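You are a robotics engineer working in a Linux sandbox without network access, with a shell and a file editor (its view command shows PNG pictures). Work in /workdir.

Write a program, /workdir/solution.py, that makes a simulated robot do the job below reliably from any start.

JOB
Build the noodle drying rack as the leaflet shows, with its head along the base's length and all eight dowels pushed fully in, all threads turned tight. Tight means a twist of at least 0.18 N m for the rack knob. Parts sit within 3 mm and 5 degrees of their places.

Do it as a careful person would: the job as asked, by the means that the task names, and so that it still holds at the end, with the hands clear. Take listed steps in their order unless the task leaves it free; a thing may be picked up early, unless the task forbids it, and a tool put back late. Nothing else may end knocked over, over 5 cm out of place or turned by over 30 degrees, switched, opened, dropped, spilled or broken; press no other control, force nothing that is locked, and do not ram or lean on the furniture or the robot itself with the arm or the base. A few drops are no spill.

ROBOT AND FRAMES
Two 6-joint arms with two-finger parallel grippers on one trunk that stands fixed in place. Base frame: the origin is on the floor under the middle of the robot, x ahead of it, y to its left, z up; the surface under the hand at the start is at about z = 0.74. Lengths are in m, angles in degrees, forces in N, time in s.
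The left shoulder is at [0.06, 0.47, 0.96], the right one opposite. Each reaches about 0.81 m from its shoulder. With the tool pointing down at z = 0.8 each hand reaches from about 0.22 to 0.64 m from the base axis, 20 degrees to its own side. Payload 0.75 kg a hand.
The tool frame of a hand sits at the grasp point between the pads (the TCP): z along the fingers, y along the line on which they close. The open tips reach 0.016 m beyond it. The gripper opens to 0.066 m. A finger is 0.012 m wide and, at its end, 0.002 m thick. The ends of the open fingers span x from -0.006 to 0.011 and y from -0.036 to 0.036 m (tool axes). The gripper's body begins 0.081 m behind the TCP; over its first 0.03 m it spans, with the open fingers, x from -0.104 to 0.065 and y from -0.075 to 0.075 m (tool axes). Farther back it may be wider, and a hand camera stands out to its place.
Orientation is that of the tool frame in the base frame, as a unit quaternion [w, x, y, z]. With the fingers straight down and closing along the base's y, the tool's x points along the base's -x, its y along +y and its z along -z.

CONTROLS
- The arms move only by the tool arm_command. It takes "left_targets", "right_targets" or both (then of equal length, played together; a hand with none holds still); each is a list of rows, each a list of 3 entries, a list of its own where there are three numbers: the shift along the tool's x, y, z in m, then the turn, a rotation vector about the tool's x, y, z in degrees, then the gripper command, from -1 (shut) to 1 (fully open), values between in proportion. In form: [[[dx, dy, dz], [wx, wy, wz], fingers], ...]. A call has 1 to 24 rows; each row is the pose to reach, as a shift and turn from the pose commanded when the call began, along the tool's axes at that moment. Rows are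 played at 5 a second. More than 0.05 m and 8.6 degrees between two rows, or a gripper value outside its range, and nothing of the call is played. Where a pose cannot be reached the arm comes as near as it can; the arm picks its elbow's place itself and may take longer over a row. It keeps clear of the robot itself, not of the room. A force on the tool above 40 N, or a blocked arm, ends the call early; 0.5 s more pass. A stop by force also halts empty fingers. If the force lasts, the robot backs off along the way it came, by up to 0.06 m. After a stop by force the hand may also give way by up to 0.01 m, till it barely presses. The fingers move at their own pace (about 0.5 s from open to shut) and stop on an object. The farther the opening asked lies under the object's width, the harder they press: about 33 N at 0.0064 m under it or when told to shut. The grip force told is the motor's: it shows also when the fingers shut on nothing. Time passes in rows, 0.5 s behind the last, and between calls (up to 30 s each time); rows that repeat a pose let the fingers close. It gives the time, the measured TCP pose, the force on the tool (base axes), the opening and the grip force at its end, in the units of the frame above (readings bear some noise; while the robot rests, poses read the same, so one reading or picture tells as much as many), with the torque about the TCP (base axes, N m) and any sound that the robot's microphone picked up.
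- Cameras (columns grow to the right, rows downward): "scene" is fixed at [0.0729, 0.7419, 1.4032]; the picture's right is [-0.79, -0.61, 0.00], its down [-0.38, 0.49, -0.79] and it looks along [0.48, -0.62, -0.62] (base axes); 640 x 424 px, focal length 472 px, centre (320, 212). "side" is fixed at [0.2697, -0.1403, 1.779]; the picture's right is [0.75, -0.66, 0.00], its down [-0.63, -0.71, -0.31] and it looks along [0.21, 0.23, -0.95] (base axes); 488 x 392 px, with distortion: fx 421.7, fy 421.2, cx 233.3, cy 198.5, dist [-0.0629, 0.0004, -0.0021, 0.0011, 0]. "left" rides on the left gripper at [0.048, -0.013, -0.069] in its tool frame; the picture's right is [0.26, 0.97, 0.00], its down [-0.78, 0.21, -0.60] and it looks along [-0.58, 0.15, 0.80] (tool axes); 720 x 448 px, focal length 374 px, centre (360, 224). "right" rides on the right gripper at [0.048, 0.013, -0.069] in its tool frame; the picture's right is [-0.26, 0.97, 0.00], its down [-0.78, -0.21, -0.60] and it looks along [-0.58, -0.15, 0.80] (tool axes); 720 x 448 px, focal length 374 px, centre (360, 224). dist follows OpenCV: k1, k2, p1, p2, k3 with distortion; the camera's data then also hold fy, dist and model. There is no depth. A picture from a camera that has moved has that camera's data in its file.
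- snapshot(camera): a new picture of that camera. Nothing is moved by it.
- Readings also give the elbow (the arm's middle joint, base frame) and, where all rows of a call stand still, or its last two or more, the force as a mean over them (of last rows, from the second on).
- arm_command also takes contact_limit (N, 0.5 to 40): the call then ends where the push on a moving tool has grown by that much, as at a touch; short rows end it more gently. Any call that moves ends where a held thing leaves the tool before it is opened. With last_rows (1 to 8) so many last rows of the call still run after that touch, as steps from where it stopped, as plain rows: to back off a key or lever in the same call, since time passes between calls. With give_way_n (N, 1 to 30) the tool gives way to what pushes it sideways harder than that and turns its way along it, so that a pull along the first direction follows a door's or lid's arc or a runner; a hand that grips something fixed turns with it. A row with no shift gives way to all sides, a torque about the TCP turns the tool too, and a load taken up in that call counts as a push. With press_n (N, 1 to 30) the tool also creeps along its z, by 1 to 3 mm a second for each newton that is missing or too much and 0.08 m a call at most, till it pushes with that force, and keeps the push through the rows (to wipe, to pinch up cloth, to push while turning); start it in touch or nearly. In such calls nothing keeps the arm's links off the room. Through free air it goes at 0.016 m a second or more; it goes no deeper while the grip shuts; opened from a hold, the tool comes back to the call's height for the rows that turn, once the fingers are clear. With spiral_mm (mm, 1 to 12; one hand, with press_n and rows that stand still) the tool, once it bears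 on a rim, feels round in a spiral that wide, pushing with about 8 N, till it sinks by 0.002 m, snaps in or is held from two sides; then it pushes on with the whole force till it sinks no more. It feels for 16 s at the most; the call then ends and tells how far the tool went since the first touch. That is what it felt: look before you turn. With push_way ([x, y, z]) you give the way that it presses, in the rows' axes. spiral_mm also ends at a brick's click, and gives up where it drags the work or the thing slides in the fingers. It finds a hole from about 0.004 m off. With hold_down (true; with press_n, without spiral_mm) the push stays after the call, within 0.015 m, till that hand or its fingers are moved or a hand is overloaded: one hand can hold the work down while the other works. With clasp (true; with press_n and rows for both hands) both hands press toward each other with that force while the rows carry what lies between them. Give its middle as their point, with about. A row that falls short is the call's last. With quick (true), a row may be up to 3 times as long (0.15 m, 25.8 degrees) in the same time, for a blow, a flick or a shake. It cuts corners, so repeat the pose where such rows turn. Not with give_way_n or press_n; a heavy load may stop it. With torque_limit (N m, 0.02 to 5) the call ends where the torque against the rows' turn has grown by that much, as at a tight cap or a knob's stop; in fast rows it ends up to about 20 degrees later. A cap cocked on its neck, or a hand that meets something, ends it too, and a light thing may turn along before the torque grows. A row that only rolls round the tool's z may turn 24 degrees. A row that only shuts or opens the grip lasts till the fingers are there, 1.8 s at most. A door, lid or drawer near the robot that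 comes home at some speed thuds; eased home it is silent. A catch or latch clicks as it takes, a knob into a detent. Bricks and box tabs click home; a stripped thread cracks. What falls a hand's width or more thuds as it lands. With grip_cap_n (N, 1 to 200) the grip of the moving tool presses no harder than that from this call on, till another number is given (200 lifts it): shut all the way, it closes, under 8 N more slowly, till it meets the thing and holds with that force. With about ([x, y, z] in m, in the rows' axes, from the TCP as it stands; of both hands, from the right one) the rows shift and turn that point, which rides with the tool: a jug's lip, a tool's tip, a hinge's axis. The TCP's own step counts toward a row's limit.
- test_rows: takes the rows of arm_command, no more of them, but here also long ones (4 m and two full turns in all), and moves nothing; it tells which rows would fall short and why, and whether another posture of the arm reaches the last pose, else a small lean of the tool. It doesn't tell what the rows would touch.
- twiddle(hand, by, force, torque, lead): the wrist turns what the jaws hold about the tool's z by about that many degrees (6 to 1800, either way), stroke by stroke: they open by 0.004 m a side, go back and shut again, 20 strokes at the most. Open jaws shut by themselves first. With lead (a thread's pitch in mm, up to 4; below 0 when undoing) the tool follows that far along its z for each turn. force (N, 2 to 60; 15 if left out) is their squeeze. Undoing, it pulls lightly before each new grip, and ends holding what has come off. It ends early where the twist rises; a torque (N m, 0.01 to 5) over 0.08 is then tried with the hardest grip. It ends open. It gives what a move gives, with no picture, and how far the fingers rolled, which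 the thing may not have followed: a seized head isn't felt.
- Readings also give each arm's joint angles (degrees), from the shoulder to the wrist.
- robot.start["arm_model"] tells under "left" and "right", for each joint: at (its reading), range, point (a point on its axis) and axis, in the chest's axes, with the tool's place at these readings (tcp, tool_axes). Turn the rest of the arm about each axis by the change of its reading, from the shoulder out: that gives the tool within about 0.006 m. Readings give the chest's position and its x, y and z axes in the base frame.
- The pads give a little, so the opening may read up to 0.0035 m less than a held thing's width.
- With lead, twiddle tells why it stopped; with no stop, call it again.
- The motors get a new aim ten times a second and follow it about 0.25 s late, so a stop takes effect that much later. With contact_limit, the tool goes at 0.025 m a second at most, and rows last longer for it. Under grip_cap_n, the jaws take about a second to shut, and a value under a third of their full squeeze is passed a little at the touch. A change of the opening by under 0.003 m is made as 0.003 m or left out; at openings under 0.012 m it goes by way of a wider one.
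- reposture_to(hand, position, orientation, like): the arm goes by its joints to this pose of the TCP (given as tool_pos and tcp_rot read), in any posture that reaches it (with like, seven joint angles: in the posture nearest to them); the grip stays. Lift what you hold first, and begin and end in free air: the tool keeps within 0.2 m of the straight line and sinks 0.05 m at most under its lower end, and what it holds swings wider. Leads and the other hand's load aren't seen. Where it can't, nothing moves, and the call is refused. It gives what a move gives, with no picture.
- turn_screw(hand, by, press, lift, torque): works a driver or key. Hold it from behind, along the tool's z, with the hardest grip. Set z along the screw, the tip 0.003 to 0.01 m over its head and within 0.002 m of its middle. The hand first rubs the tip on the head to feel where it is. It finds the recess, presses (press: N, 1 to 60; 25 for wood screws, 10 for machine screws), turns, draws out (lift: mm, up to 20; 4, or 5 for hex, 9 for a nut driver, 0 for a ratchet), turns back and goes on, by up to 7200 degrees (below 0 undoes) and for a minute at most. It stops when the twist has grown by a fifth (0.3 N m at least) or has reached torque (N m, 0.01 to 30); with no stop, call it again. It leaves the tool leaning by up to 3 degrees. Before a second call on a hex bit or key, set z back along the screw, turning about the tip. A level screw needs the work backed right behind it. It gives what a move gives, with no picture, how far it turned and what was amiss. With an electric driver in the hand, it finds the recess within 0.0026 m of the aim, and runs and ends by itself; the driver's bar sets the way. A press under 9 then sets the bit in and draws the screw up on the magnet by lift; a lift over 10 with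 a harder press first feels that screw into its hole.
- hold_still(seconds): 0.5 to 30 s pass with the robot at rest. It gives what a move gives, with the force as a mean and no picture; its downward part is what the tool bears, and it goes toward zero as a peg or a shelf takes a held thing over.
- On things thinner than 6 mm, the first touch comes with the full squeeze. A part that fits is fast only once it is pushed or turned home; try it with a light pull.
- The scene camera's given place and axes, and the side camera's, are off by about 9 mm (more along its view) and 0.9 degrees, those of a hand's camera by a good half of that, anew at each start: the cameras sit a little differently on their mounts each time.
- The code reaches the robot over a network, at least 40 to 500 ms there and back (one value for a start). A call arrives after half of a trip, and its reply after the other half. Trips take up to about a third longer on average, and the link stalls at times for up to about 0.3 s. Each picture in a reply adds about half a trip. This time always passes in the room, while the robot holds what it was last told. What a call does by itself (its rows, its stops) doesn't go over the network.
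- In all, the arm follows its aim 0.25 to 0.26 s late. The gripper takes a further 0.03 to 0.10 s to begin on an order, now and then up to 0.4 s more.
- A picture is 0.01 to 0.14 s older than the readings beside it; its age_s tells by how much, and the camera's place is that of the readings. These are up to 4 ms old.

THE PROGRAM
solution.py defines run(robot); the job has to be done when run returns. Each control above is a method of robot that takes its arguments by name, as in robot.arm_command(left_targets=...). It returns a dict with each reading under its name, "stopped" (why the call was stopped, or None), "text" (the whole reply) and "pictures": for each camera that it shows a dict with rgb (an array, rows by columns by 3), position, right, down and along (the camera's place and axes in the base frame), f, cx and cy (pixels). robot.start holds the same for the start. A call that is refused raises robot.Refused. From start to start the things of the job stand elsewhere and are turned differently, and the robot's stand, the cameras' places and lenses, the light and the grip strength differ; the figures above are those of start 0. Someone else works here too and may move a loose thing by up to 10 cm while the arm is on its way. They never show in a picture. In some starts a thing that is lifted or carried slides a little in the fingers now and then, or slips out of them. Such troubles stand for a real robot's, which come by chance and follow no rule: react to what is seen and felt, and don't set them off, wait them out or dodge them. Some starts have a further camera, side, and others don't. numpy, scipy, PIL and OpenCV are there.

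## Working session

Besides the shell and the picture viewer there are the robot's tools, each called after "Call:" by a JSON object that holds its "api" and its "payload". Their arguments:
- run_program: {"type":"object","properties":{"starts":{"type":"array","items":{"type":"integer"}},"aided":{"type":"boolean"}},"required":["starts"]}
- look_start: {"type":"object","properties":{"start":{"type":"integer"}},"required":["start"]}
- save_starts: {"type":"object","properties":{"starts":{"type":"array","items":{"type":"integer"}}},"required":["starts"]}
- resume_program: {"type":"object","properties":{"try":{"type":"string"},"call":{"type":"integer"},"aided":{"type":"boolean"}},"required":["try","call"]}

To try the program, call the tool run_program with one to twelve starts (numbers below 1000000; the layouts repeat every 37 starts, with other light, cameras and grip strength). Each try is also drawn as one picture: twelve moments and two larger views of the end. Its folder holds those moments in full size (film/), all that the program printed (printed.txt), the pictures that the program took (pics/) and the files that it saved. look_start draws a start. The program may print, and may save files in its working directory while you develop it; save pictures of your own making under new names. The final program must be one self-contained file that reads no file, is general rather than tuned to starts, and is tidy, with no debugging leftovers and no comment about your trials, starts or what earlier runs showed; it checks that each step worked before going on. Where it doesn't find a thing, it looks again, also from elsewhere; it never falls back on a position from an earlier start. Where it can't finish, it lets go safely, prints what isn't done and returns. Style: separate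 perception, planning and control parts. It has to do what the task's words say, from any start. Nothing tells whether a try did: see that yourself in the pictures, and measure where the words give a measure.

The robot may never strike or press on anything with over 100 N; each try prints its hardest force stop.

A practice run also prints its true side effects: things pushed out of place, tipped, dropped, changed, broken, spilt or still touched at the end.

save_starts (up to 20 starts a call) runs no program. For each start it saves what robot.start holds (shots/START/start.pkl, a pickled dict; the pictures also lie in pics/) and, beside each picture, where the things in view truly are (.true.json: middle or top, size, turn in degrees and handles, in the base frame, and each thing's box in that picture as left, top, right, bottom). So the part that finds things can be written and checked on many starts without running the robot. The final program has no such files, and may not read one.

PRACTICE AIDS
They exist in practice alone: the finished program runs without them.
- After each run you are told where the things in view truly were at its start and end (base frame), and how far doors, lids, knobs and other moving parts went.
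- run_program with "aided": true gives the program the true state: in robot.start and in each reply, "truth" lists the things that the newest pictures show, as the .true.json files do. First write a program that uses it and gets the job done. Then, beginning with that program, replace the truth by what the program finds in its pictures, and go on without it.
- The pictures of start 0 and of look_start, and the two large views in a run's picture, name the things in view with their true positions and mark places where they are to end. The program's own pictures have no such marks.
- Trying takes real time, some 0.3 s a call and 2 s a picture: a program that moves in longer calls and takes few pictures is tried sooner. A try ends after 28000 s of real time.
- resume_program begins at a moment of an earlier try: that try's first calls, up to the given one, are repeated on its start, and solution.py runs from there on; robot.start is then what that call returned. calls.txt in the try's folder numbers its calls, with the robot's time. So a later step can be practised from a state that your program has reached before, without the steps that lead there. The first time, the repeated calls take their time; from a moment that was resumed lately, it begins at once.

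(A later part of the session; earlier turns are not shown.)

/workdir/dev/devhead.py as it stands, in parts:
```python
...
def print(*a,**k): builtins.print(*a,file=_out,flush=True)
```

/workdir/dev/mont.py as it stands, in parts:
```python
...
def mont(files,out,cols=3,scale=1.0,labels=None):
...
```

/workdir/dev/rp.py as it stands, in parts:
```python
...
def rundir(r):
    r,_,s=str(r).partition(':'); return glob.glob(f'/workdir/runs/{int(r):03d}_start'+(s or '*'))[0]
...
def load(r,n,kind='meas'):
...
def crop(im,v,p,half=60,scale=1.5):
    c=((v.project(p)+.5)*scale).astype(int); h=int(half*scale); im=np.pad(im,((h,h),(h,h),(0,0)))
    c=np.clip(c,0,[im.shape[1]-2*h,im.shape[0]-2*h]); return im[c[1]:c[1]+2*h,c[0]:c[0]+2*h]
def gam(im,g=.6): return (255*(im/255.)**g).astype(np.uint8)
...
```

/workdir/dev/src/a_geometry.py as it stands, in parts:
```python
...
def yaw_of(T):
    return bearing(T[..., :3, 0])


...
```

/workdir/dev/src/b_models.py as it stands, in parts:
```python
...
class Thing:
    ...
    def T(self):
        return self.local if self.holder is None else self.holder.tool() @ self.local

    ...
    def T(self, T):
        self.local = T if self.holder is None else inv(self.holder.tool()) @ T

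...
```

```bash
cd /workdir/dev; grep -h -A3 'drag end' ../runs/04[12]_start*/out.txt ../runs/03[89]_start*/out.txt | grep -v jump | cut -c1-200; ls ../runs/042_start0 | grep -v pkl; ls ../runs/042_start0/film
```

```text
   drag end [ 0.96 -0.52  1.81] [('rack base', [0.42, 0.106, 0.757], -117.0, 0), ('rack post', [0.42, 0.106, 0.865], -25.0, 0)]
   [121] measure base 297/298x128/129 d=[ 5.9 -2.4 -0.6] 8.5deg post 35/36x0/0 d=[ 4.  -3.5  0.6] 0.6deg relerr [-2.  -1.1  1.3]
   [98-121] slide base left [0.42 0.11] -> [0.42 0.11] -26
   [124] measure head 94/94x20/20 d=[-0.1  0.7  0.5] 0.2deg
--
   drag end [-0.68  1.18  1.32] [('rack base', [0.384, -0.078, 0.757], -91.0, 0), ('rack post', [0.386, -0.079, 0.867], -1.0, 2)]
   [160] measure base 302/312x162/166 d=[-2.2 10.1 -1.2] 0.3deg post 135/148x26/30 d=[-2.   9.6 -0.2] 0.4deg relerr [ 0.1 -0.5  0.9]
   [139-160] slide base right [ 0.39 -0.08] -> [ 0.39 -0.08] -0
== 4 the head onto the post call 160 t=365.6 real 359
--
   drag end [ 1.42 -0.25  0.45] [('rack base', [0.351, -0.017, 0.757], 81.0, 0), ('rack post', [0.35, -0.018, 0.87], -8.0, 1)]
   [110] measure base 253/279x103/105 d=[ 2.4 16.3 -0.2] 8.2deg post 77/94x12/15 d=[-0.9 14.3  2.4] 3.0deg relerr [-3.3 -2.   2.5]
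   [81-110] slide base right [ 0.35 -0.03] -> [ 0.35 -0.01] -7
   [112] measure head 72/93x20/20 d=[ 0.  -0.2  1.1] 0.1deg
--
   drag end [ 0.04  0.65 -0.09] [('rack base', [0.359, -0.063, 0.757], 79.0, 0), ('rack post', [0.36, -0.066, 0.865], -11.0, 1)]
   [150] measure base 292/317x108/131 d=[-0.4  0.2 -0.4] 0.2deg post 96/107x12/15 d=[-0.4  0.  -0.3] 0.1deg relerr [-0.1 -0.1  0.1]
   [128-150] slide base right [ 0.36 -0.06] -> [ 0.36 -0.06] -9
== 4 the head onto the post call 150 t=363.7 real 368
--
   drag end [ 5.49  1.89 -0.15] [('rack base', [0.35, -0.07, 0.757], 99.0, 0), ('rack post', [0.348, -0.072, 0.866], -81.0, 2)]
   [103] measure base 234/242x89/92 d=[ 3.1  2.3 -0.4] 0.2deg post 161/162x23/23 d=[2.8 2.1 0.4] 0.5deg relerr [-0.3 -0.1  0.8]
   [79-103] slide base left [ 0.35 -0.07] -> [ 0.35 -0.07] 8
== 4 the head onto the post call 103 t=240.8 real 282
--
   drag end [4.39 1.42 2.07] [('rack base', [0.342, -0.046, 0.757], -82.0, 0), ('rack post', [0.34, -0.049, 0.867], -82.0, 2)]
   [117] measure base 287/294x139/146 d=[ 1.7 -9.3 -0.3] 1.0deg post 101/108x16/18 d=[ 0.9 -9.2  0.9] 0.3deg relerr [-0.8  1.1  1.2]
   [95-117] slide base left [ 0.35 -0.03] -> [ 0.35 -0.04] 9
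== 4 the head onto the post call 117 t=279.9 real 307
--
   drag end [-0.72  1.64  1.6 ] [('rack base', [0.36, -0.057, 0.757], -63.0, 0), ('rack post', [0.36, -0.058, 0.866], -154.0, 0)]
   [104] measure base 291/304x141/146 d=[-0.3  1.3 -0.7] 9.0deg post 78/93x18/18 d=[-1.3  1.2  0. ] 6.7deg relerr [-1.1 -0.1  0.7]
   [77-104] slide base right [ 0.36 -0.06] -> [ 0.36 -0.06] 27
== 4 the head onto the post call 104 t=260.5 real 302
--
   drag end [0.81 1.08 0.87] [('rack base', [0.36, -0.057, 0.757], -63.0, 0), ('rack post', [0.36, -0.057, 0.865], -154.0, 0)]
   [129] measure head 332/339x109/110 d=[-1.5  0.4 -0.3] 0.3deg
   [104-129] slide head left [ 0.54 -0.05] -> [ 0.54 -0.05] 86
   [132] measure head 110/110x20/20 d=[ 1.1 -0.9  1.4] 0.3deg
--
   drag end [ 1.37 -0.15  0.63] [('rack base', [0.41, 0.106, 0.757], -108.0, 0), ('rack post', [0.407, 0.107, 0.868], -18.0, 1)]
   [101] measure base 305/313x112/118 d=[11.9 -2.6 -0.8] 0.6deg post 74/87x15/17 d=[ 7.5 -1.8  1.1] 1.6deg relerr [-4.4  0.7  1.8]
   [78-101] slide base left [0.4  0.11] -> [0.41 0.11] -18
== 4 the head onto the post call 101 t=232.3 real 250
--
   drag end [3.48 1.29 1.3 ] [('rack base', [0.363, -0.083, 0.757], -64.0, 0), ('rack post', [0.362, -0.086, 0.869], -64.0, 2)]
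   [150] measure base 289/306x122/129 d=[-1.6  4.7  0.5] 0.2deg post 138/141x15/15 d=[-1.4  5.1  1.2] 1.6deg relerr [0.2 0.4 0.8]
   [127-150] slide base left [ 0.37 -0.08] -> [ 0.36 -0.08] 26
== 4 the head onto the post call 150 t=348.9 real 352
--
   drag end [0.92 0.36 0.26] [('rack base', [0.4, -0.056, 0.757], -94.0, 0), ('rack post', [0.397, -0.057, 0.87], -4.0, 2)]
   [117] measure base 296/299x148/149 d=[19.9  0.3  1.1] 3.4deg post 76/107x15/17 d=[ 8.2 -2.4  2.2] 1.6deg relerr [-11.7  -1.7   1.1]
   [95-117] slide base right [ 0.38 -0.06] -> [ 0.4  -0.06] -3
== 4 the head onto the post call 117 t=259.9 real 275
--
   drag end [ 0.74 -0.7   1.21] [('rack base', [0.379, 0.049, 0.757], -82.0, 0), ('rack post', [0.378, 0.049, 0.865], -83.0, 0)]
   [128] measure base 275/295x105/118 d=[  0.1 -16.4   0.3] 8.7deg post 62/73x8/11 d=[  1.1 -17.2   0.2] 2.0deg relerr [ 1.  -0.8 -0.1]
   [107-128] slide base left [0.38 0.07] -> [0.38 0.05] 9
== 4 the head onto the post call 128 t=289.6 real 317
--
   drag end [0.95 0.46 0.2 ] [('rack base', [0.357, -0.061, 0.757], -104.0, 0), ('rack post', [0.356, -0.061, 0.866], -14.0, 1)]
   [120] measure base 5/19x0/0 d=[0.4 2.9 1. ] 1.1deg post 0/0x0/0 d=[0. 0. 0.] 0.0deg relerr [-0.4 -2.9 -1. ]
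the base within reach: the base is not where it was
   [124] find_missing: still {'base': 1, 'post': 1}
--
   drag end [2.95 1.6  0.35] [('rack base', [0.351, -0.047, 0.757], -88.0, 0), ('rack post', [0.349, -0.05, 0.87], -88.0, 2)]
   [156] measure base 241/249x126/129 d=[1.2 9.4 0.2] 2.1deg post 100/104x20/20 d=[1.2 9.4 0.7] 1.0deg relerr [-0.   0.   0.5]
   [132-156] slide base left [ 0.35 -0.06] -> [ 0.35 -0.05] 2
== 4 the head onto the post call 156 t=390.9 real 360
--
   drag end [ 3.15 -2.08  0.24] [('rack base', [0.349, -0.057, 0.757], 71.0, 0), ('rack post', [0.349, -0.057, 0.87], -18.0, 0)]
   [122] measure base 248/294x99/142 d=[ 3.4 12.2 -0.5] 10.4deg post 20/36x3/5 d=[ 1.8 10.6 -0.2] 0.2deg relerr [-1.6 -1.6  0.3]
   [96-122] slide base right [ 0.35 -0.07] -> [ 0.35 -0.06] -19
== 4 the head onto the post call 122 t=286.8 real 303
--
   drag end [5.22 3.15 0.43] [('rack base', [0.367, -0.072, 0.757], -134.0, 0), ('rack post', [0.368, -0.073, 0.876], -43.0, 1)]
   [141] measure base 233/344x64/140 d=[-18.3  16.2   0.6] 6.6deg post 11/88x8/24 d=[2.2 2.7 1. ] 1.1deg
   [117-141] slide base left [ 0.4  -0.08] -> [ 0.38 -0.07] -43
--
   drag end [0.43 0.1  0.55] [('rack base', [0.354, -0.068, 0.757], 99.0, 0), ('rack post', [0.352, -0.071, 0.866], -81.0, 2)]
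   [110] measure base 289/303x128/132 d=[1.6 1.2 0.3] 0.6deg post 140/148x17/20 d=[1.7 0.9 1.1] 0.1deg relerr [ 0.1 -0.3  0.9]
   [84-110] slide base left [ 0.35 -0.07] -> [ 0.35 -0.07] 8
--
   drag end [ 1.44 -0.26 -0.36] [('rack base', [0.348, -0.015, 0.757], -92.0, 0), ('rack post', [0.345, -0.018, 0.871], -2.0, 2)]
   [148] measure base 257/267x75/80 d=[ 0.7 14.6  1.2] 2.0deg post 96/106x20/26 d=[ 0.9 14.7  0.6] 1.9deg relerr [ 0.3  0.1 -0.6]
   [122-148] slide base right [ 0.35 -0.03] -> [ 0.35 -0.01] -2
--
   drag end [1.22 0.17 0.97] [('rack base', [0.401, -0.057, 0.757], -94.0, 0), ('rack post', [0.399, -0.057, 0.87], -4.0, 2)]
   [123] measure base 296/298x148/148 d=[21.5 -0.8  1.1] 3.8deg post 72/100x14/18 d=[ 7.9 -3.2  2.5] 1.6deg relerr [-13.6  -2.4   1.4]
   [101-123] slide base right [ 0.38 -0.06] -> [ 0.4  -0.06] -4
== 4 the head onto the post call 123 t=264.2 real 242
--
   drag end [2.54 0.61 1.07] [('rack base', [0.376, 0.078, 0.757], -85.0, 0), ('rack post', [0.376, 0.079, 0.865], -86.0, 0)]
   [132] measure base 265/296x118/148 d=[-0.7 -0.9 -0.3] 5.8deg post 48/48x4/4 d=[-1.3 -1.   0.5] 3.9deg relerr [-0.6 -0.1  0.8]
   [106-132] slide base left [0.38 0.08] -> [0.38 0.08] 6
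--
   drag end [-0.02  0.89  0.32] [('rack base', [0.359, -0.059, 0.757], -106.0, 0), ('rack post', [0.358, -0.059, 0.866], -15.0, 1)]
   [129] measure base 295/295x93/93 d=[ 2.1 14.9 -1. ] 6.6deg post 48/49x7/7 d=[-0.4 15.3  1.7] 3.3deg relerr [-2.6  0.4  2.7]
   [105-129] slide base right [ 0.36 -0.07] -> [ 0.36 -0.06] -16
--
   drag end [5.39 3.18 1.63] [('rack base', [0.373, -0.078, 0.757], -135.0, 0), ('rack post', [0.373, -0.077, 0.872], -44.0, 0)]
   [142] measure base 287/299x119/129 d=[-15.4  13.6  -0.2] 7.1deg post 68/71x11/11 d=[-14.9  13.3  -0.1] 6.1deg relerr [ 0.5 -0.3  0.1]
   [116-142] slide base left [ 0.4  -0.08] -> [ 0.38 -0.07] -44
--
   drag end [0.76 0.57 0.69] [('rack base', [0.357, -0.055, 0.757], 77.0, 0), ('rack post', [0.357, -0.055, 0.865], -12.0, 0)]
   [158] measure base 313/322x138/142 d=[-1.5  1.7  0.1] 4.2deg post 152/154x31/33 d=[-0.7  2.2 -0.1] 2.2deg relerr [ 0.8  0.6 -0.2]
   [134-158] slide base right [ 0.35 -0.06] -> [ 0.35 -0.05] -13
--
   drag end [ 0.14 -0.83  1.13] [('rack base', [0.413, -0.125, 0.757], -60.0, 0), ('rack post', [0.412, -0.124, 0.87], -61.0, 1)]
   [130] measure base 279/279x154/154 d=[11.6  3.  -0.5] 2.7deg post 10/26x1/3 d=[3.  0.5 0.7] 0.7deg relerr [-8.6 -2.5  1.3]
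   [105-130] slide base right [ 0.4  -0.13] -> [ 0.41 -0.12] 30
--
   drag end [ 0.45 -0.35 -0.29] [('rack base', [0.401, -0.144, 0.757], -63.0, 0), ('rack post', [0.4, -0.145, 0.865], -63.0, 1)]
   [158] measure base 203/309x125/147 d=[-0.7  0.6 -0.7] 0.2deg post 123/146x14/17 d=[-0.7  0.6 -0. ] 1.4deg relerr [-0.  -0.   0.6]
   [130-158] slide base right [ 0.4  -0.14] -> [ 0.4  -0.14] 27
--
   drag end [ 3.21 -0.14  1.15] [('rack base', [0.349, -0.039, 0.757], 80.0, 0), ('rack post', [0.347, -0.041, 0.866], -10.0, 2)]
   [114] measure base 302/338x106/141 d=[0.7 4.8 0.7] 1.1deg post 26/28x0/1 d=[1.2 4.8 0.7] 0.4deg relerr [ 0.5 -1.  -0. ]
   [84-114] slide base right [ 0.35 -0.04] -> [ 0.35 -0.04] -10
--
   drag end [0.86 0.53 0.72] [('rack base', [0.413, -0.087, 0.757], -56.0, 0), ('rack post', [0.413, -0.089, 0.868], -146.0, 1)]
   [129] measure base 328/337x149/155 d=[20.  11.8 -0.5] 7.1deg post 72/94x4/11 d=[10.3 12.2  0.5] 3.0deg
   [105-129] slide base right [ 0.39 -0.1 ] -> [ 0.41 -0.09] 34
--
   drag end [-0.62  1.04 -0.2 ] [('rack base', [0.377, -0.087, 0.757], -62.0, 0), ('rack post', [0.375, -0.086, 0.866], -152.0, 2)]
   [156] measure base 264/314x134/139 d=[ 1.5 -2.  -0.2] 1.2deg post 78/85x18/19 d=[ 2.  -2.8  0.3] 1.3deg relerr [ 0.6 -0.8  0.5]
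   [129-156] slide base right [ 0.37 -0.08] -> [ 0.37 -0.09] 28
--
   drag end [ 4.4  -0.97 -0.28] [('rack base', [0.349, -0.057, 0.757], 79.0, 0), ('rack post', [0.346, -0.058, 0.87], -11.0, 2)]
   [111] measure base 218/253x99/131 d=[ 3.7 12.5 -1.4] 3.5deg post 64/67x13/14 d=[ 2.2 12.4 -0.7] 3.5deg relerr [-1.5 -0.1  0.7]
   [80-111] slide base right [ 0.35 -0.07] -> [ 0.35 -0.06] -12
--
   drag end [ 1.69 -0.37  1.54] [('rack base', [0.468, 0.102, 0.757], 68.0, 0), ('rack post', [0.465, 0.101, 0.866], -22.0, 1)]
   [121] measure base 351/364x164/170 d=[12.9 -4.1  3.6] 3.0deg post 188/202x12/21 d=[12.3 -3.8  0.9] 2.4deg relerr [-0.7  0.4 -2.6]
   [100-121] slide base left [0.45 0.11] -> [0.46 0.11] -21
   [124] measure post 59/64x7/7 d=[-1.2  0.7 -0.9] 0.3deg base 60/60x26/26 d=[-2.6  1.2 -1. ] 0.5deg relerr [-1.4  0.4 -0.1]
   drag end [-1.92 -1.27 -0.43] [('rack base', [0.461, 0.107, 0.757], 70.0, 0), ('rack post', [0.459, 0.107, 0.865], -20.0, 1)]
   [144] measure base 303/310x101/106 d=[ 1.4  1.1 -0.5] 1.0deg post 99/103x25/26 d=[1.4 1.9 0.7] 1.0deg relerr [0.  0.8 1.3]
   [121-144] slide base left [0.45 0.11] -> [0.45 0.11] -19
== 4 the head onto the post call 144 t=331.5 real 293
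--
   drag end [-0.2   0.48  0.91] [('rack base', [0.347, -0.064, 0.757], 74.0, 0), ('rack post', [0.347, -0.064, 0.865], -15.0, 0)]
   [154] measure base 312/320x137/140 d=[ 1.   2.1 -0.9] 7.0deg post 131/147x25/32 d=[ 1.1  2.9 -1. ] 4.4deg relerr [ 0.1  0.8 -0.1]
   [130-154] slide base right [ 0.35 -0.07] -> [ 0.35 -0.07] -16
== 4 the head onto the post call 154 t=337.2 real 310
--
   drag end [1.25 0.71 0.31] [('rack base', [0.35, -0.019, 0.757], 83.0, 0), ('rack post', [0.349, -0.019, 0.87], -6.0, 0)]
   [108] measure base 242/266x103/104 d=[ 1.  16.  -0.4] 5.0deg post 79/91x13/18 d=[-0.7 14.7  1.7] 2.8deg relerr [-1.8 -1.3  2.1]
   [79-108] slide base right [ 0.35 -0.03] -> [ 0.35 -0.01] -6
== 4 the head onto the post call 108 t=265.7 real 234
--
   drag end [3.85 1.01 2.15] [('rack base', [0.343, -0.047, 0.757], -82.0, 0), ('rack post', [0.341, -0.05, 0.868], -82.0, 2)]
   [117] measure base 286/294x140/148 d=[ 3.3 -9.7  0.1] 1.0deg post 103/108x15/18 d=[ 2.6 -9.5  1.3] 0.6deg relerr [-0.7  0.2  1.1]
   [96-117] slide base left [ 0.35 -0.03] -> [ 0.35 -0.04] 9
== 4 the head onto the post call 117 t=276.2 real 262
--
   drag end [0.21 1.2  0.76] [('rack base', [0.357, -0.045, 0.757], -64.0, 0), ('rack post', [0.356, -0.045, 0.867], -155.0, 0)]
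   [107] measure base 238/251x119/126 d=[-3.4 -1.1 -0.4] 8.6deg post 72/88x18/20 d=[-4.1 -0.8  0.1] 6.9deg relerr [-0.7  0.2  0.4]
   [81-107] slide base right [ 0.36 -0.04] -> [ 0.36 -0.04] 26
== 4 the head onto the post call 107 t=264.9 real 245
--
   drag end [ 0.85  1.62 -0.22] [('rack base', [0.357, -0.045, 0.757], -64.0, 0), ('rack post', [0.357, -0.045, 0.865], -154.0, 0)]
   [130] measure head 307/312x88/88 d=[ 1.7 -0.1  0.5] 0.5deg
   [107-130] slide head left [ 0.54 -0.05] -> [ 0.54 -0.05] 86
   [133] measure head 110/110x20/20 d=[-1.2 -0.2  1.3] 0.4deg
--
   drag end [ 1.33 -0.58  1.05] [('rack base', [0.408, -0.123, 0.757], 109.0, 0), ('rack post', [0.405, -0.122, 0.866], -71.0, 2)]
   [104] measure base 254/273x115/126 d=[ 4.8  0.5 -0.1] 0.4deg post 111/123x15/15 d=[4.  0.4 0.3] 1.1deg relerr [-0.8 -0.1  0.5]
   [78-104] slide base right [ 0.4  -0.13] -> [ 0.4  -0.12] 18
== 4 the head onto the post call 104 t=273.5 real 257
--
   drag end [ 0.86 -0.06 -0.08] [('rack base', [0.418, 0.107, 0.757], -108.0, 0), ('rack post', [0.416, 0.106, 0.868], -18.0, 1)]
   [105] measure base 351/356x149/154 d=[ 8.5 -3.  -0.1] 0.6deg post 54/68x14/17 d=[ 5.1 -2.8  1.4] 0.9deg relerr [-3.3  0.2  1.4]
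   [81-105] slide base left [0.41 0.11] -> [0.42 0.11] -17
== 4 the head onto the post call 105 t=232.4 real 237
--
   drag end [ 1.65 -0.91  1.42] [('rack base', [0.42, -0.094, 0.757], -55.0, 0), ('rack post', [0.418, -0.095, 0.867], 34.0, 1)]
   [159] measure base 272/273x114/115 d=[17.1  8.6  0.4] 15.7deg post 85/121x9/14 d=[9.3 8.8 2.8] 4.6deg relerr [-7.9  0.3  2.3]
   [135-159] slide base right [ 0.41 -0.11] -> [ 0.43 -0.1 ] 34
   [161] measure post 61/64x6/7 d=[ 1.7 -1.3  1.1] 0.6deg base 53/53x24/24 d=[ 0.3 -1.7 -0.2] 0.2deg relerr [-1.4 -0.4 -1.2]
   drag end [ 0.09 -0.14  0.14] [('rack base', [0.404, -0.103, 0.757], -67.0, 0), ('rack post', [0.404, -0.104, 0.865], 22.0, 0)]
   [181] measure base 205/253x132/134 d=[-0.3  0.1 -0.1] 4.3deg post 102/111x6/6 d=[-0.  -0.4  1.3] 2.8deg relerr [ 0.3 -0.5  1.5]
   [159-181] slide base right [ 0.41 -0.11] -> [ 0.41 -0.11] 22
== 4 the head onto the post call 181 t=428.1 real 362
--
   drag end [1.4  0.66 1.35] [('rack base', [0.344, -0.071, 0.757], 53.0, 0), ('rack post', [0.344, -0.071, 0.865], -36.0, 0)]
   [126] measure base 249/291x116/156 d=[-3.3  2.1 -1.4] 9.7deg post 95/111x24/28 d=[-4.3  2.1 -0.4] 6.2deg relerr [-1.1  0.   1. ]
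   [97-126] slide base right [ 0.35 -0.07] -> [ 0.35 -0.07] -36
   [129] measure post 65/66x6/7 d=[ 0.  -0.3  0.4] 0.6deg base 61/61x31/31 d=[ 0.6 -1.2 -0.1] 0.4deg relerr [ 0.6 -0.9 -0.5]
   drag end [ 0.53 -0.43  0.22] [('rack base', [0.346, -0.075, 0.757], 74.0, 0), ('rack post', [0.345, -0.075, 0.865], -15.0, 1)]
   [149] measure base 254/255x120/121 d=[-1.  -0.9 -1. ] 6.9deg post 74/76x9/9 d=[-2.4 -0.6  0.5] 5.4deg relerr [-1.4  0.2  1.5]
   [126-149] slide base right [ 0.35 -0.07] -> [ 0.35 -0.07] -15
== 4 the head onto the post call 149 t=333.9 real 300
--
   drag end [0.88 0.73 0.58] [('rack base', [0.354, -0.07, 0.757], 83.0, 0), ('rack post', [0.352, -0.072, 0.866], -97.0, 2)]
   [128] measure base 304/347x109/151 d=[0.6 3.8 0.1] 2.8deg post 42/45x15/15 d=[1.1 3.7 0.7] 2.2deg relerr [ 0.5 -0.1  0.6]
   [103-128] slide base right [ 0.36 -0.07] -> [ 0.36 -0.07] -6
== 4 the head onto the post call 128 t=293.4 real 261
--
   drag end [ 2.11 -0.06  0.4 ] [('rack base', [0.383, -0.074, 0.757], -104.0, 0), ('rack post', [0.383, -0.075, 0.866], 168.0, 0)]
   [157] measure base 345/357x171/182 d=[ 1.1  6.4 -0.4] 14.7deg post 135/154x15/23 d=[-0.7  4.9 -0.2] 1.4deg relerr [-1.8 -1.4  0.3]
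   [133-157] slide base right [ 0.38 -0.08] -> [ 0.38 -0.08] -14
   [159] measure post 58/63x6/7 d=[0.1 1.2 1.2] 0.3deg base 64/64x32/32 d=[-0.1  0.2  0.1] 0.2deg relerr [-0.2 -1.  -1.1]
   drag end [1.38 0.16 0.8 ] [('rack base', [0.382, -0.083, 0.757], -98.0, 0), ('rack post', [0.382, -0.083, 0.865], 173.0, 0)]
   [181] measure base 320/356x157/181 d=[ 0.3  0.9 -0.6] 8.7deg post 141/145x23/24 d=[ 0.   0.9 -0.3] 6.7deg relerr [-0.3  0.   0.3]
   [157-181] slide base right [ 0.38 -0.08] -> [ 0.38 -0.08] -9
== 4 the head onto the post call 181 t=411.0 real 354
--
   drag end [ 3.48  3.51 -1.92] [('rack base', [0.388, -0.087, 0.757], 89.0, 0), ('rack post', [0.384, -0.088, 0.875], -91.0, 2)]
   [121] measure base 302/304x151/152 d=[14.6  1.2  0.5] 0.1deg post 126/126x19/19 d=[12.7  1.8  1.3] 1.0deg relerr [-1.9  0.6  0.7]
   [96-121] slide base left [ 0.38 -0.08] -> [ 0.39 -0.09] -1
== 4 the head onto the post call 121 t=284.9 real 281
calls.txt
film
film.png
out.txt
pics
printed.txt
solution.py
00_0s.png
01_26s.png
02_49s.png
03_65s.png
04_87s.png
05_107s.png
06_153s.png
07_182s.png
08_218s.png
09_257s.png
10_297s.png
11_345s.png
```

```bash
cd /workdir/runs; grep -H -i -B1 -A2 'left the\|slipped' 0[34]*/out.txt | grep -v '^--' | cut -c1-210 | head -70; ls -d 0[34]* | wc -l
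```

```text
032_start11/out.txt-   [149] measure head 98/98 d=[-0.3 -0.2  1.1] 0.3deg
032_start11/out.txt:   TEXT 154 ['stopped in row 6 (right hand): the held thing left the tool; the commanded pose is now the measured one']
032_start11/out.txt:   [155] STOP a move was stopped: stopped in row 6 (right hand): the held thing left the tool; the commanded pose is now the measured one
032_start11/out.txt:the head onto the post: a move was stopped: stopped in row 6 (right hand): the held thing left the tool; the commanded pose is now the measured one
032_start11/out.txt:the head onto the post: the head slipped out of the right hand
032_start11/out.txt-   [160] find_missing: still {}
032_start11/out.txt-   [163] measure head 97/97 d=[-0.2  0.8  1.2] 0.1deg
033_start17/out.txt-   [102] measure post 64/66x7/7 d=[ 0.6 -0.1 -0.7] 0.3deg base 34/34x19/19 d=[ 0.   0.7 -0.3] 0.1deg relerr [-0.6  0.8  0.4]
033_start17/out.txt:   TEXT 110 ['stopped in row 4 (right hand): the held thing left the tool; the commanded pose is now the measured one']
033_start17/out.txt:   [111] STOP a move was stopped: stopped in row 4 (right hand): the held thing left the tool; the commanded pose is now the measured one
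033_start17/out.txt:the base within reach: a move was stopped: stopped in row 4 (right hand): the held thing left the tool; the commanded pose is now the measured one
033_start17/out.txt-   [116] measure post 39/62x2/7 d=[-0.4  0.4 -0.1] 0.1deg base 5/56x2/30 d=[ 0.3 -0.1  0.3] 0.3deg
033_start17/out.txt-the base within reach: the fingers did not close on the post
033_start17/out.txt-   [150-160] take head right cost 0.6 gap 0.0515
033_start17/out.txt:   TEXT 161 ['heard: thud', 'stopped in row 5 (right hand): the held thing left the tool; the commanded pose is now the measured one']
033_start17/out.txt:   [162] STOP a move was stopped: stopped in row 5 (right hand): the held thing left the tool; the commanded pose is now the measured one
033_start17/out.txt:the head onto the post: a move was stopped: stopped in row 5 (right hand): the held thing left the tool; the commanded pose is now the measured one
033_start17/out.txt-   [166] find_missing: still {}
033_start17/out.txt-the head onto the post: there is no free spot for the head
033_start21/out.txt-   [143] measure head 93/93x13/13 d=[ 0.  -0.2  0. ] 0.1deg
033_start21/out.txt:   TEXT 145 ['stopped in row 6 (right hand): the held thing left the tool; the commanded pose is now the measured one']
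033_start21/out.txt:   [146] STOP a move was stopped: stopped in row 6 (right hand): the held thing left the tool; the commanded pose is now the measured one
033_start21/out.txt:the head onto the post: a move was stopped: stopped in row 6 (right hand): the held thing left the tool; the commanded pose is now the measured one
033_start21/out.txt-   [151] find_missing: still {}
033_start21/out.txt-   [153] measure head 98/98x20/20 d=[-0.5 -0.4  1.1] 0.1deg
033_start23/out.txt-   [105] measure post 102/103x7/7 d=[1.2 0.7 0.2] 1.0deg base 18/22x11/12 d=[ 0.4 -1.1  0.3] 1.0deg relerr [-1.2 -0.5  0.1]
033_start23/out.txt:   TEXT 114 ['stopped in row 7 (left hand): the held thing left the tool; the commanded pose is now the measured one']
033_start23/out.txt:   [115] STOP a move was stopped: stopped in row 7 (left hand): the held thing left the tool; the commanded pose is now the measured one
033_start23/out.txt:the base within reach: a move was stopped: stopped in row 7 (left hand): the held thing left the tool; the commanded pose is now the measured one
033_start23/out.txt-   [120] measure post 36/61x1/10 d=[ 7.6  3.5 -0.8] 0.7deg base 6/48x3/26 d=[ 0.3 -0.4  0.6] 1.0deg
033_start23/out.txt-   [122] measure post 34/62x1/7 d=[ 2.4  1.1 -0.1] 0.2deg base 6/45x3/26 d=[ 0.5 -0.1  0.4] 0.6deg
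033_start7/out.txt-   [102] measure post 93/103x5/7 d=[-1.1  1.6  2.6] 0.6deg base 21/21x5/5 d=[-1.6  0.8  0.2] 0.1deg relerr [-0.6 -0.4 -2.4]
033_start7/out.txt:   TEXT 109 ['stopped in row 3 (right hand): the held thing left the tool; the commanded pose is now the measured one']
033_start7/out.txt:   [110] STOP a move was stopped: stopped in row 3 (right hand): the held thing left the tool; the commanded pose is now the measured one
033_start7/out.txt:the base within reach: a move was stopped: stopped in row 3 (right hand): the held thing left the tool; the commanded pose is now the measured one
033_start7/out.txt-   [117] measure post 81/113x5/20 d=[25.2 20.1  0.7] 2.9deg base 4/45x1/26 d=[1.  0.9 0.3] 0.4deg
033_start7/out.txt-   [119] measure post 44/104x2/8 d=[-2.8 -0.8  0.5] 0.1deg base 1/42x1/23 d=[0.9 0.5 0.5] 0.5deg relerr [ 3.9  0.9 -0. ]
039_start17/out.txt-   [106] measure post 60/65x4/7 d=[-0.  -0.4  0.2] 0.1deg base 58/58x31/31 d=[-0.1 -0.1 -0.1] 0.1deg relerr [ 0.1  0.3 -0.2]
039_start17/out.txt:   TEXT 117 ['stopped in row 14 (right hand): the held thing left the tool; the commanded pose is now the measured one']
039_start17/out.txt:   [118] STOP a move was stopped: stopped in row 14 (right hand): the held thing left the tool; the commanded pose is now the measured one
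039_start17/out.txt-   [126] measure base 13/274x7/136 d=[ 2.3  1.5 -0.4] 0.2deg post 22/63x0/4 d=[-11.7  19.3   0.1] 0.4deg
039_start17/out.txt-the base within reach: the base is not where it was
039_start19/out.txt-      roll -132.7 at -133.6 gap 0.0282 [0.19, 0.04, 0.19]
039_start19/out.txt:   TEXT 274 ['stopped in row 4 (right hand): the held thing left the tool; the commanded pose is now the measured one']
039_start19/out.txt:   [275] STOP a move was stopped: stopped in row 4 (right hand): the held thing left the tool; the commanded pose is now the measured one
039_start19/out.txt-      roll 140.0 at -93.4 gap 0.0 [-0.11, 0.15, 0.05]
039_start19/out.txt-      roll -90.8 at -91.3 gap 0.0 [0.07, -0.1, 0.03]
039_start19/out.txt-      roll -123.6 at -124.1 gap 0.0243 [0.03, -0.14, -0.03]
039_start19/out.txt:   TEXT 307 ['stopped (right hand): the held thing left the tool; the commanded pose is now the measured one']
039_start19/out.txt-   [307] STOP a move was stopped: stopped in row 2 (right hand): the torque grew by the amount asked; the commanded pose is now the measured one
039_start19/out.txt-      roll 140.0 at -144.8 gap 0.0 [-0.09, 0.11, -0.03]
039_start19/out.txt-      roll -133.9 at -135.2 gap 0.0 [0.13, -0.04, 0.07]
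039_start19/out.txt:   TEXT 323 ['stopped (right hand): the held thing left the tool; the commanded pose is now the measured one']
039_start19/out.txt-   [323] STOP a move was stopped: stopped in row 2 (right hand): the torque grew by the amount asked; the commanded pose is now the measured one
039_start19/out.txt-      roll 140.0 at -145.6 gap 0.0 [0.14, -0.19, -0.03]
039_start19/out.txt-      roll -144.3 at -144.7 gap 0.009 [0.2, -0.06, 0.07]
039_start19/out.txt:   TEXT 341 ['stopped in row 3 (right hand): the held thing left the tool; the commanded pose is now the measured one']
039_start19/out.txt:   [342] STOP a move was stopped: stopped in row 3 (right hand): the held thing left the tool; the commanded pose is now the measured one
039_start19/out.txt-      roll -142.1 at -142.3 gap 0.0 [-0.05, 0.06, 0.03]
039_start19/out.txt-      roll 0.0 at -0.7 gap 0.0519 [0.23, -0.02, 0.1]
039_start19/out.txt:the knob tight: a move was stopped: stopped in row 3 (right hand): the held thing left the tool; the commanded pose is now the measured one
039_start19/out.txt-   [348] measure head 17/67x2/8 d=[-2.6 -4.6 -1.7] 3.8deg knob 50/59x46/55 d=[-6.1 -7.7 -2.8] 0.4deg relerr [-3.5 -4.2  4. ]
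039_start19/out.txt-the knob tight: the head is not where it was
039_start19/out.txt-      roll -115.7 at -116.5 gap 0.0207 [0.1, 0.02, 0.19]
039_start19/out.txt:   TEXT 448 ['stopped in row 3 (right hand): the held thing left the tool; the commanded pose is now the measured one']
039_start19/out.txt:   [449] STOP a move was stopped: stopped in row 3 (right hand): the held thing left the tool; the commanded pose is now the measured one
039_start19/out.txt-      roll -113.9 at -114.1 gap 0.0 [0.18, -0.1, 0.02]
039_start19/out.txt-      roll 0.0 at -0.9 gap 0.0525 [-0.07, 0.09, 0.13]
039_start19/out.txt:the knob tight: a move was stopped: stopped in row 3 (right hand): the held thing left the tool; the commanded pose is now the measured one
039_start19/out.txt-   [455] measure head 49/65x7/12 d=[-2.2 -4.9 -0.2] 4.7deg knob 56/61x52/57 d=[-3.6 -5.9 -2.1] 0.2deg relerr [-1.4 -2.1  3. ]
68
```

```bash
cd /workdir/runs; grep -n -A14 'left the' 042_start45/out.txt | cut -c1-200 | head -40; ls 042_start45 | grep find_
```

```text
121:   TEXT 456 ['stopped in row 5 (right hand): the held thing left the tool; the commanded pose is now the measured one']
122:   [457] STOP a move was stopped: stopped in row 5 (right hand): the held thing left the tool; the commanded pose is now the measured one
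123:dowel 1 into the right side: a move was stopped: stopped in row 5 (right hand): the held thing left the tool; the commanded pose is now the measured one
124-   [461] find_missing: still {'dowel': 1}
125-   [466] find_missing: still {'dowel': 1}
126-   [502] find_missing: still {'dowel': 1}
127-   [533] find_missing: still {'dowel': 1}
128-dowel 1 into the right side: not to be seen: dowel
129-   [537] find_missing: still {'dowel': 1}
130-   [541] find_missing: still {'dowel': 1}
131-   [574] find_missing: still {'dowel': 1}
132-   [607] find_missing: still {'dowel': 1}
133-dowel 1 into the right side: not to be seen: dowel
134-   [611] find_missing: still {'dowel': 1}
135-   [615] find_missing: still {'dowel': 1}
136-   [645] find_missing: still {'dowel': 1}
137-   [677] find_missing: still {'dowel': 1}
find_461.pkl
find_466.pkl
find_49.pkl
find_502.pkl
find_533.pkl
find_537.pkl
find_541.pkl
find_574.pkl
find_607.pkl
find_611.pkl
find_615.pkl
find_645.pkl
find_677.pkl
find_681.pkl
find_685.pkl
find_718.pkl
find_749.pkl
find_753.pkl
find_757.pkl
find_789.pkl
find_821.pkl
find_826.pkl
find_830.pkl
find_861.pkl
find_895.pkl
```

```bash
cd /workdir/dev; cat > t45.py <<'E'
from rp import *
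ims=[];L=[]
for n in (461,466):
    W,V,th,H=load('42:45',n,'find')
    for v in V:
        ims.append(gam(crop(np.clip(v.rgb,0,255).astype(np.uint8),v,np.array([0.495,-0.297,0.769]),170,1),.8)); L.append(f'{v.n}')
mont(ims,'/workdir/v/m.jpg',2,2,L)
for t in W.things: print(t.name,t.T[:3,3].round(3),round(float(yaw_of(t.T))),t in W.lost)
E
OMP_NUM_THREADS=1 python t45.py; grep -h 'left the' ../runs/04*/out.txt | wc -l; grep -H 'left the' ../runs/04*/out.txt ../runs/03[4-9]*/out.txt | grep -v 'TEXT\|STOP' | cut -c1-150
```

```text
base [ 0.351 -0.058  0.757] -13 False
leaflet [ 0.656 -0.088  0.74 ] 4 False
dowel rest [0.635 0.272 0.75 ] 73 False
dowel rest [ 0.529 -0.325  0.752] 74 False
head [ 0.351 -0.058  0.955] -13 False
post [ 0.351 -0.058  0.865] 138 False
knob [ 0.351 -0.058  0.983] -13 False
dowel [0.405 0.015 0.955] -103 False
dowel [0.455 0.003 0.955] -103 False
dowel [0.284 0.043 0.955] -103 False
dowel [0.334 0.032 0.955] -103 False
dowel [ 0.422 -0.295  0.746] 81 True
dowel [ 0.548 -0.332  0.766] 74 False
dowel [ 0.512 -0.321  0.766] 74 False
dowel [ 0.473 -0.311  0.766] 74 False
12
../runs/042_start26/out.txt:dowel 2 into the right side: a move was stopped: stopped in row 6 (right hand): the held thing left the tool; the commande
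../runs/042_start45/out.txt:dowel 1 into the right side: a move was stopped: stopped in row 5 (right hand): the held thing left the tool; the commande
../runs/039_start19/out.txt:the knob tight: a move was stopped: stopped in row 3 (right hand): the held thing left the tool; the commanded pose is now
../runs/039_start19/out.txt:the knob tight: a move was stopped: stopped in row 3 (right hand): the held thing left the tool; the commanded pose is now
../runs/039_start19/out.txt:the knob tight: a move was stopped: stopped in row 3 (right hand): the held thing left the tool; the commanded pose is now
../runs/039_start19/out.txt:the knob tight: a move was stopped: stopped in row 3 (right hand): the held thing left the tool; the commanded pose is now
../runs/039_start19/out.txt:the knob tight: a move was stopped: stopped in row 3 (right hand): the held thing left the tool; the commanded pose is now
../runs/039_start23/out.txt:the knob tight: a move was stopped: stopped in row 3 (right hand): the held thing left the tool; the commanded pose is now
../runs/039_start23/out.txt:the knob tight: a move was stopped: stopped in row 3 (right hand): the held thing left the tool; the commanded pose is now
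../runs/039_start23/out.txt:the knob tight: a move was stopped: stopped in row 3 (right hand): the held thing left the tool; the commanded pose is now
../runs/039_start23/out.txt:the knob tight: a move was stopped: stopped in row 1 (right hand): the held thing left the tool; the commanded pose is now
../runs/039_start26/out.txt:the knob tight: a move was stopped: stopped in row 3 (left hand): the held thing left the tool; the commanded pose is now 
../runs/039_start26/out.txt:the knob tight: a move was stopped: stopped in row 1 (left hand): the held thing left the tool; the commanded pose is now 
../runs/039_start26/out.txt:the knob tight: a move was stopped: stopped in row 3 (left hand): the held thing left the tool; the commanded pose is now 
```

View /workdir/v/m.jpg

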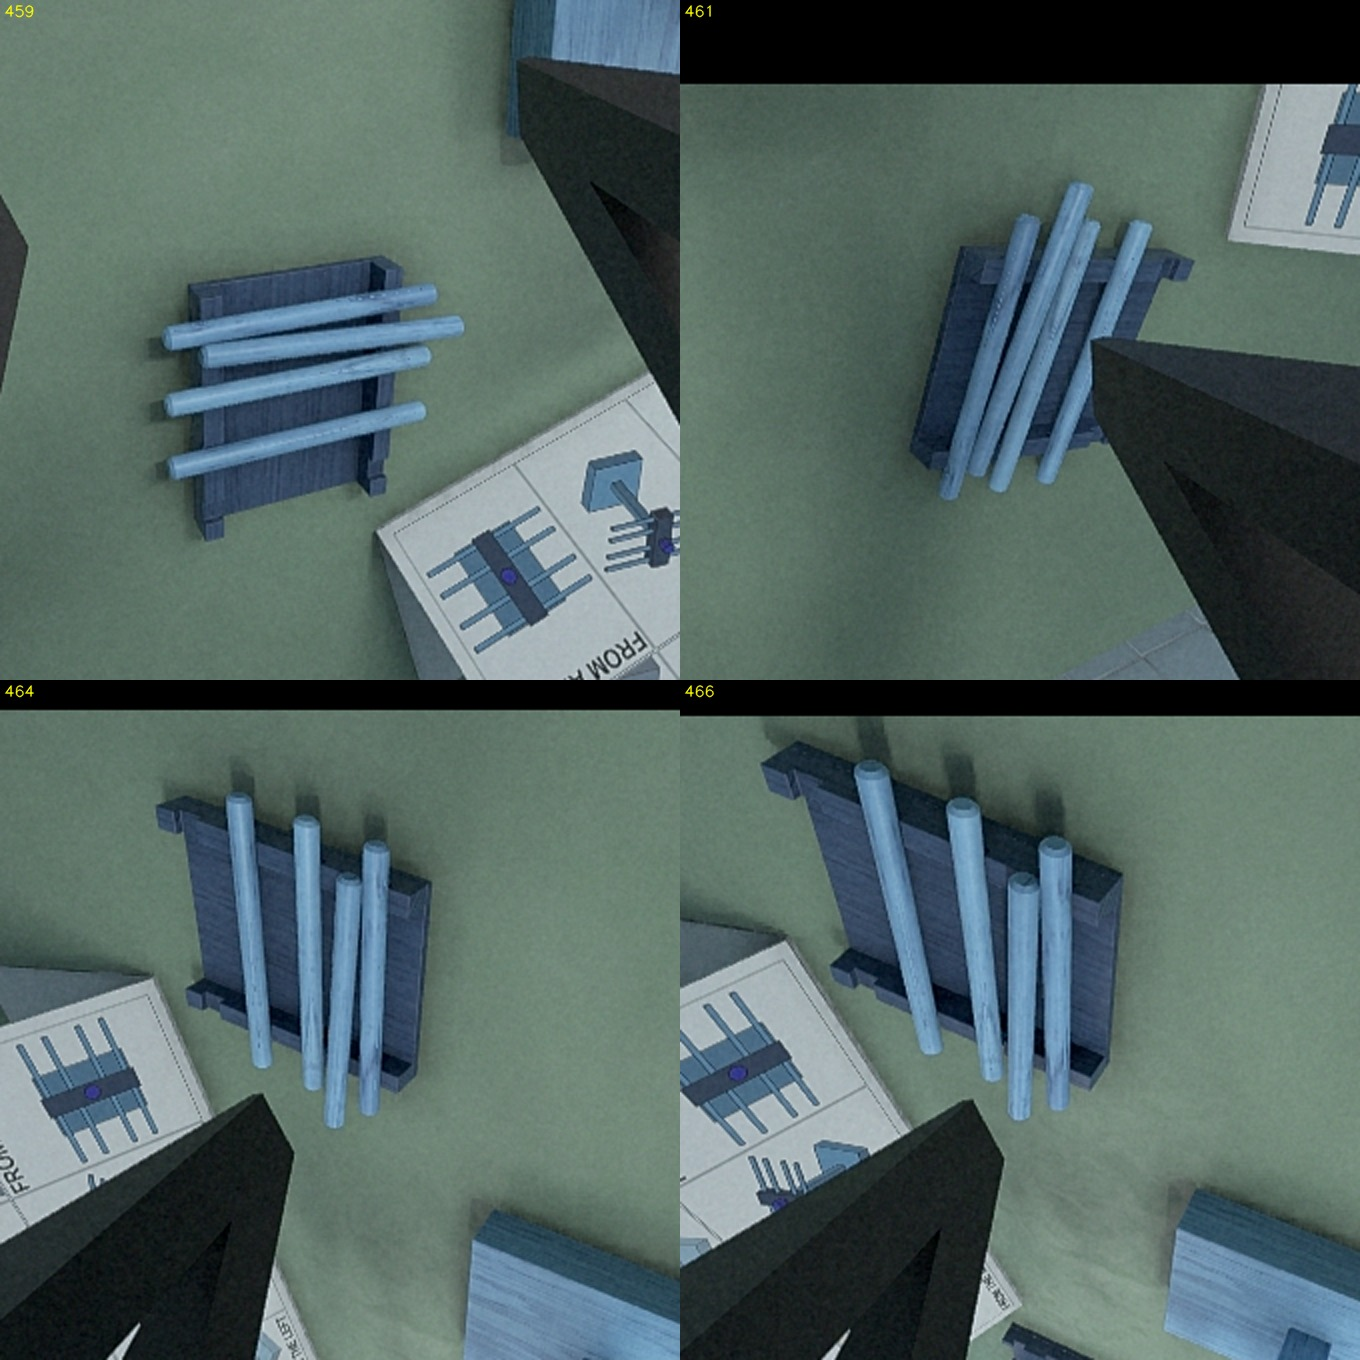

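```bash
cd /workdir/dev; grep -H 'STOP' ../runs/04[12]*/out.txt | grep -v 'torque grew\|left the' | cut -c1-230; cat > t46.py <<'E'
from rp import *
for r in ('41:26','42:33'):
    st0,LOG=pickle.load(open(rundir(r)+'/log.pkl','rb'))
    for i,(name,a,rep) in enumerate(LOG):
        if rep.get('stopped') and 'force' in rep['stopped']:
            print(r,i,rep['stopped'],rep['left_joint angles'],rep['left_contact_force']); print([l for l in rep['text'].split('\n') if 'N' in l and 'stop' in l])
            p=[x for x in LOG[:i] if 'left_joint angles' in x[2]][-1][2]; print('  before',p['left_joint angles'],p['left_tool_pos'],rep['left_tool_pos'])
            rows=a.get('left_targets'); 
            if rows: print(np.array([[*np.array(x[0])*1000,*x[1]] for x in rows]).round(0)[:12])
E
OMP_NUM_THREADS=1 python t46.py; grep -h -i 'force' ../runs/042_start33/printed.txt ../runs/041_start26/printed.txt | head
```

```text
../runs/041_start26/out.txt:   [130] STOP a move was stopped: stopped in row 4 (left hand): the force on the tool passed its limit at 40 N (the readings are from after the stop); the commanded pose is now the measured one
../runs/041_start34/out.txt:   [155] STOP a move was stopped: stopped in row 11 (right hand): the force on the tool passed its limit at 40 N (the readings are from after the stop); the commanded pose is now the measured one
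../runs/042_start33/out.txt:   [162] STOP a move was stopped: stopped in row 4 (left hand): the force on the tool passed its limit at 40 N (the readings are from after the stop); the commanded pose is now the measured one
../runs/042_start33/out.txt:   [164] STOP a move was stopped: stopped in row 5 (left hand): the force on the tool passed its limit at 40 N (the readings are from after the stop); the commanded pose is now the measured one
41:26 128 stopped in row 4 (left hand): the force on the tool passed its limit at 40 N (the readings are from after the stop); the commanded pose is now the measured one [56.6, 57.9, 0.0, 43.7, 12.1, 54.8, -26.6] [-11.0, 15.2, -3.2]
['stops so far: 1, the hardest at 40 N', 'stopped in row 4 (left hand): the force on the tool passed its limit at 40 N (the readings are from after the stop); the commanded pose is now the measured one']
  before [58.0, 62.4, 0.0, 37.1, 17.3, 56.8, -37.4] [0.3729, -0.1252, 0.821] [0.3948, -0.1002, 0.8294]
[[  -7.   19.  -35.   -4.   -0.   -6.]
 [ -11.   36.  -72.   -8.   -1.  -11.]
 [ -13.   51. -110.  -12.   -3.  -17.]
 [ -14.   64. -149.  -16.   -4.  -22.]
 [ -12.   75. -187.  -20.   -7.  -27.]
 [  -8.   84. -227.  -24.   -9.  -33.]
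 [  -3.   90. -266.  -27.  -12.  -38.]
 [   4.   95. -305.  -30.  -16.  -43.]
 [   4.   95. -305.  -30.  -16.  -43.]
 [   4.   95. -305.  -30.  -16.  -43.]
 [  28.   81. -296.  -30.  -12.  -48.]
 [  53.   66. -290.  -31.   -8.  -53.]]
42:33 160 stopped in row 4 (left hand): the force on the tool passed its limit at 40 N (the readings are from after the stop); the commanded pose is now the measured one [63.0, 58.9, 0.0, 42.0, 7.8, 55.9, -17.1] [-6.1, 12.9, -1.6]
['stops so far: 1, the hardest at 40 N', 'stopped in row 4 (left hand): the force on the tool passed its limit at 40 N (the readings are from after the stop); the commanded pose is now the measured one']
  before [64.2, 62.9, 0.0, 36.9, 14.3, 54.9, -32.5] [0.3185, -0.1558, 0.817] [0.3399, -0.1297, 0.8254]
[[  -4.   13.  -26.   -3.    0.   -6.]
 [  -8.   26.  -53.   -6.    1.  -12.]
 [ -10.   38.  -81.   -9.    0.  -17.]
 [ -11.   50. -109.  -12.   -0.  -23.]
 [ -11.   61. -138.  -16.   -1.  -29.]
 [ -10.   71. -168.  -19.   -3.  -35.]
 [  -7.   80. -198.  -22.   -5.  -41.]
 [  -4.   88. -228.  -25.   -7.  -47.]
 [   1.   95. -259.  -28.  -10.  -53.]
 [   6.  101. -289.  -31.  -13.  -59.]
 [   6.  101. -289.  -31.  -13.  -59.]
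 [   6.  101. -289.  -31.  -13.  -59.]]
42:33 162 stopped in row 5 (left hand): the force on the tool passed its limit at 40 N (the readings are from after the stop); the commanded pose is now the measured one [61.1, 49.6, 0.0, 49.8, -3.0, 57.0, 8.1] [-3.3, 4.3, -1.5]
['stops so far: 2, the hardest at 40 N', 'stopped in row 5 (left hand): the force on the tool passed its limit at 40 N (the readings are from after the stop); the commanded pose is now the measured one']
  before [63.0, 58.9, 0.0, 42.2, 8.1, 55.6, -17.4] [0.3396, -0.1301, 0.8245] [0.3781, -0.0886, 0.8772]
[[  -8.   15.  -32.   -3.   -1.   -6.]
 [ -14.   30.  -65.   -7.   -2.  -13.]
 [ -18.   44.  -99.  -10.   -4.  -19.]
 [ -20.   58. -134.  -13.   -6.  -25.]
 [ -20.   71. -169.  -16.   -8.  -32.]
 [ -18.   83. -204.  -19.  -11.  -38.]
 [ -15.   93. -240.  -22.  -14.  -45.]
 [  -9.  103. -276.  -24.  -18.  -52.]
 [  -9.  103. -276.  -24.  -18.  -52.]
 [  -9.  103. -276.  -24.  -18.  -52.]
 [  15.   95. -270.  -26.  -14.  -57.]
 [  40.   87. -265.  -29.  -11.  -62.]]
calls 629 real 1172 the base within reach: the base is not where it was | the head onto the post: a move was stopped: stopped in row 4 (left hand): the force on the | the head onto the post: a move was stopped: stopped in row 5 (left hand): the force on the | The rack is built. |
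```

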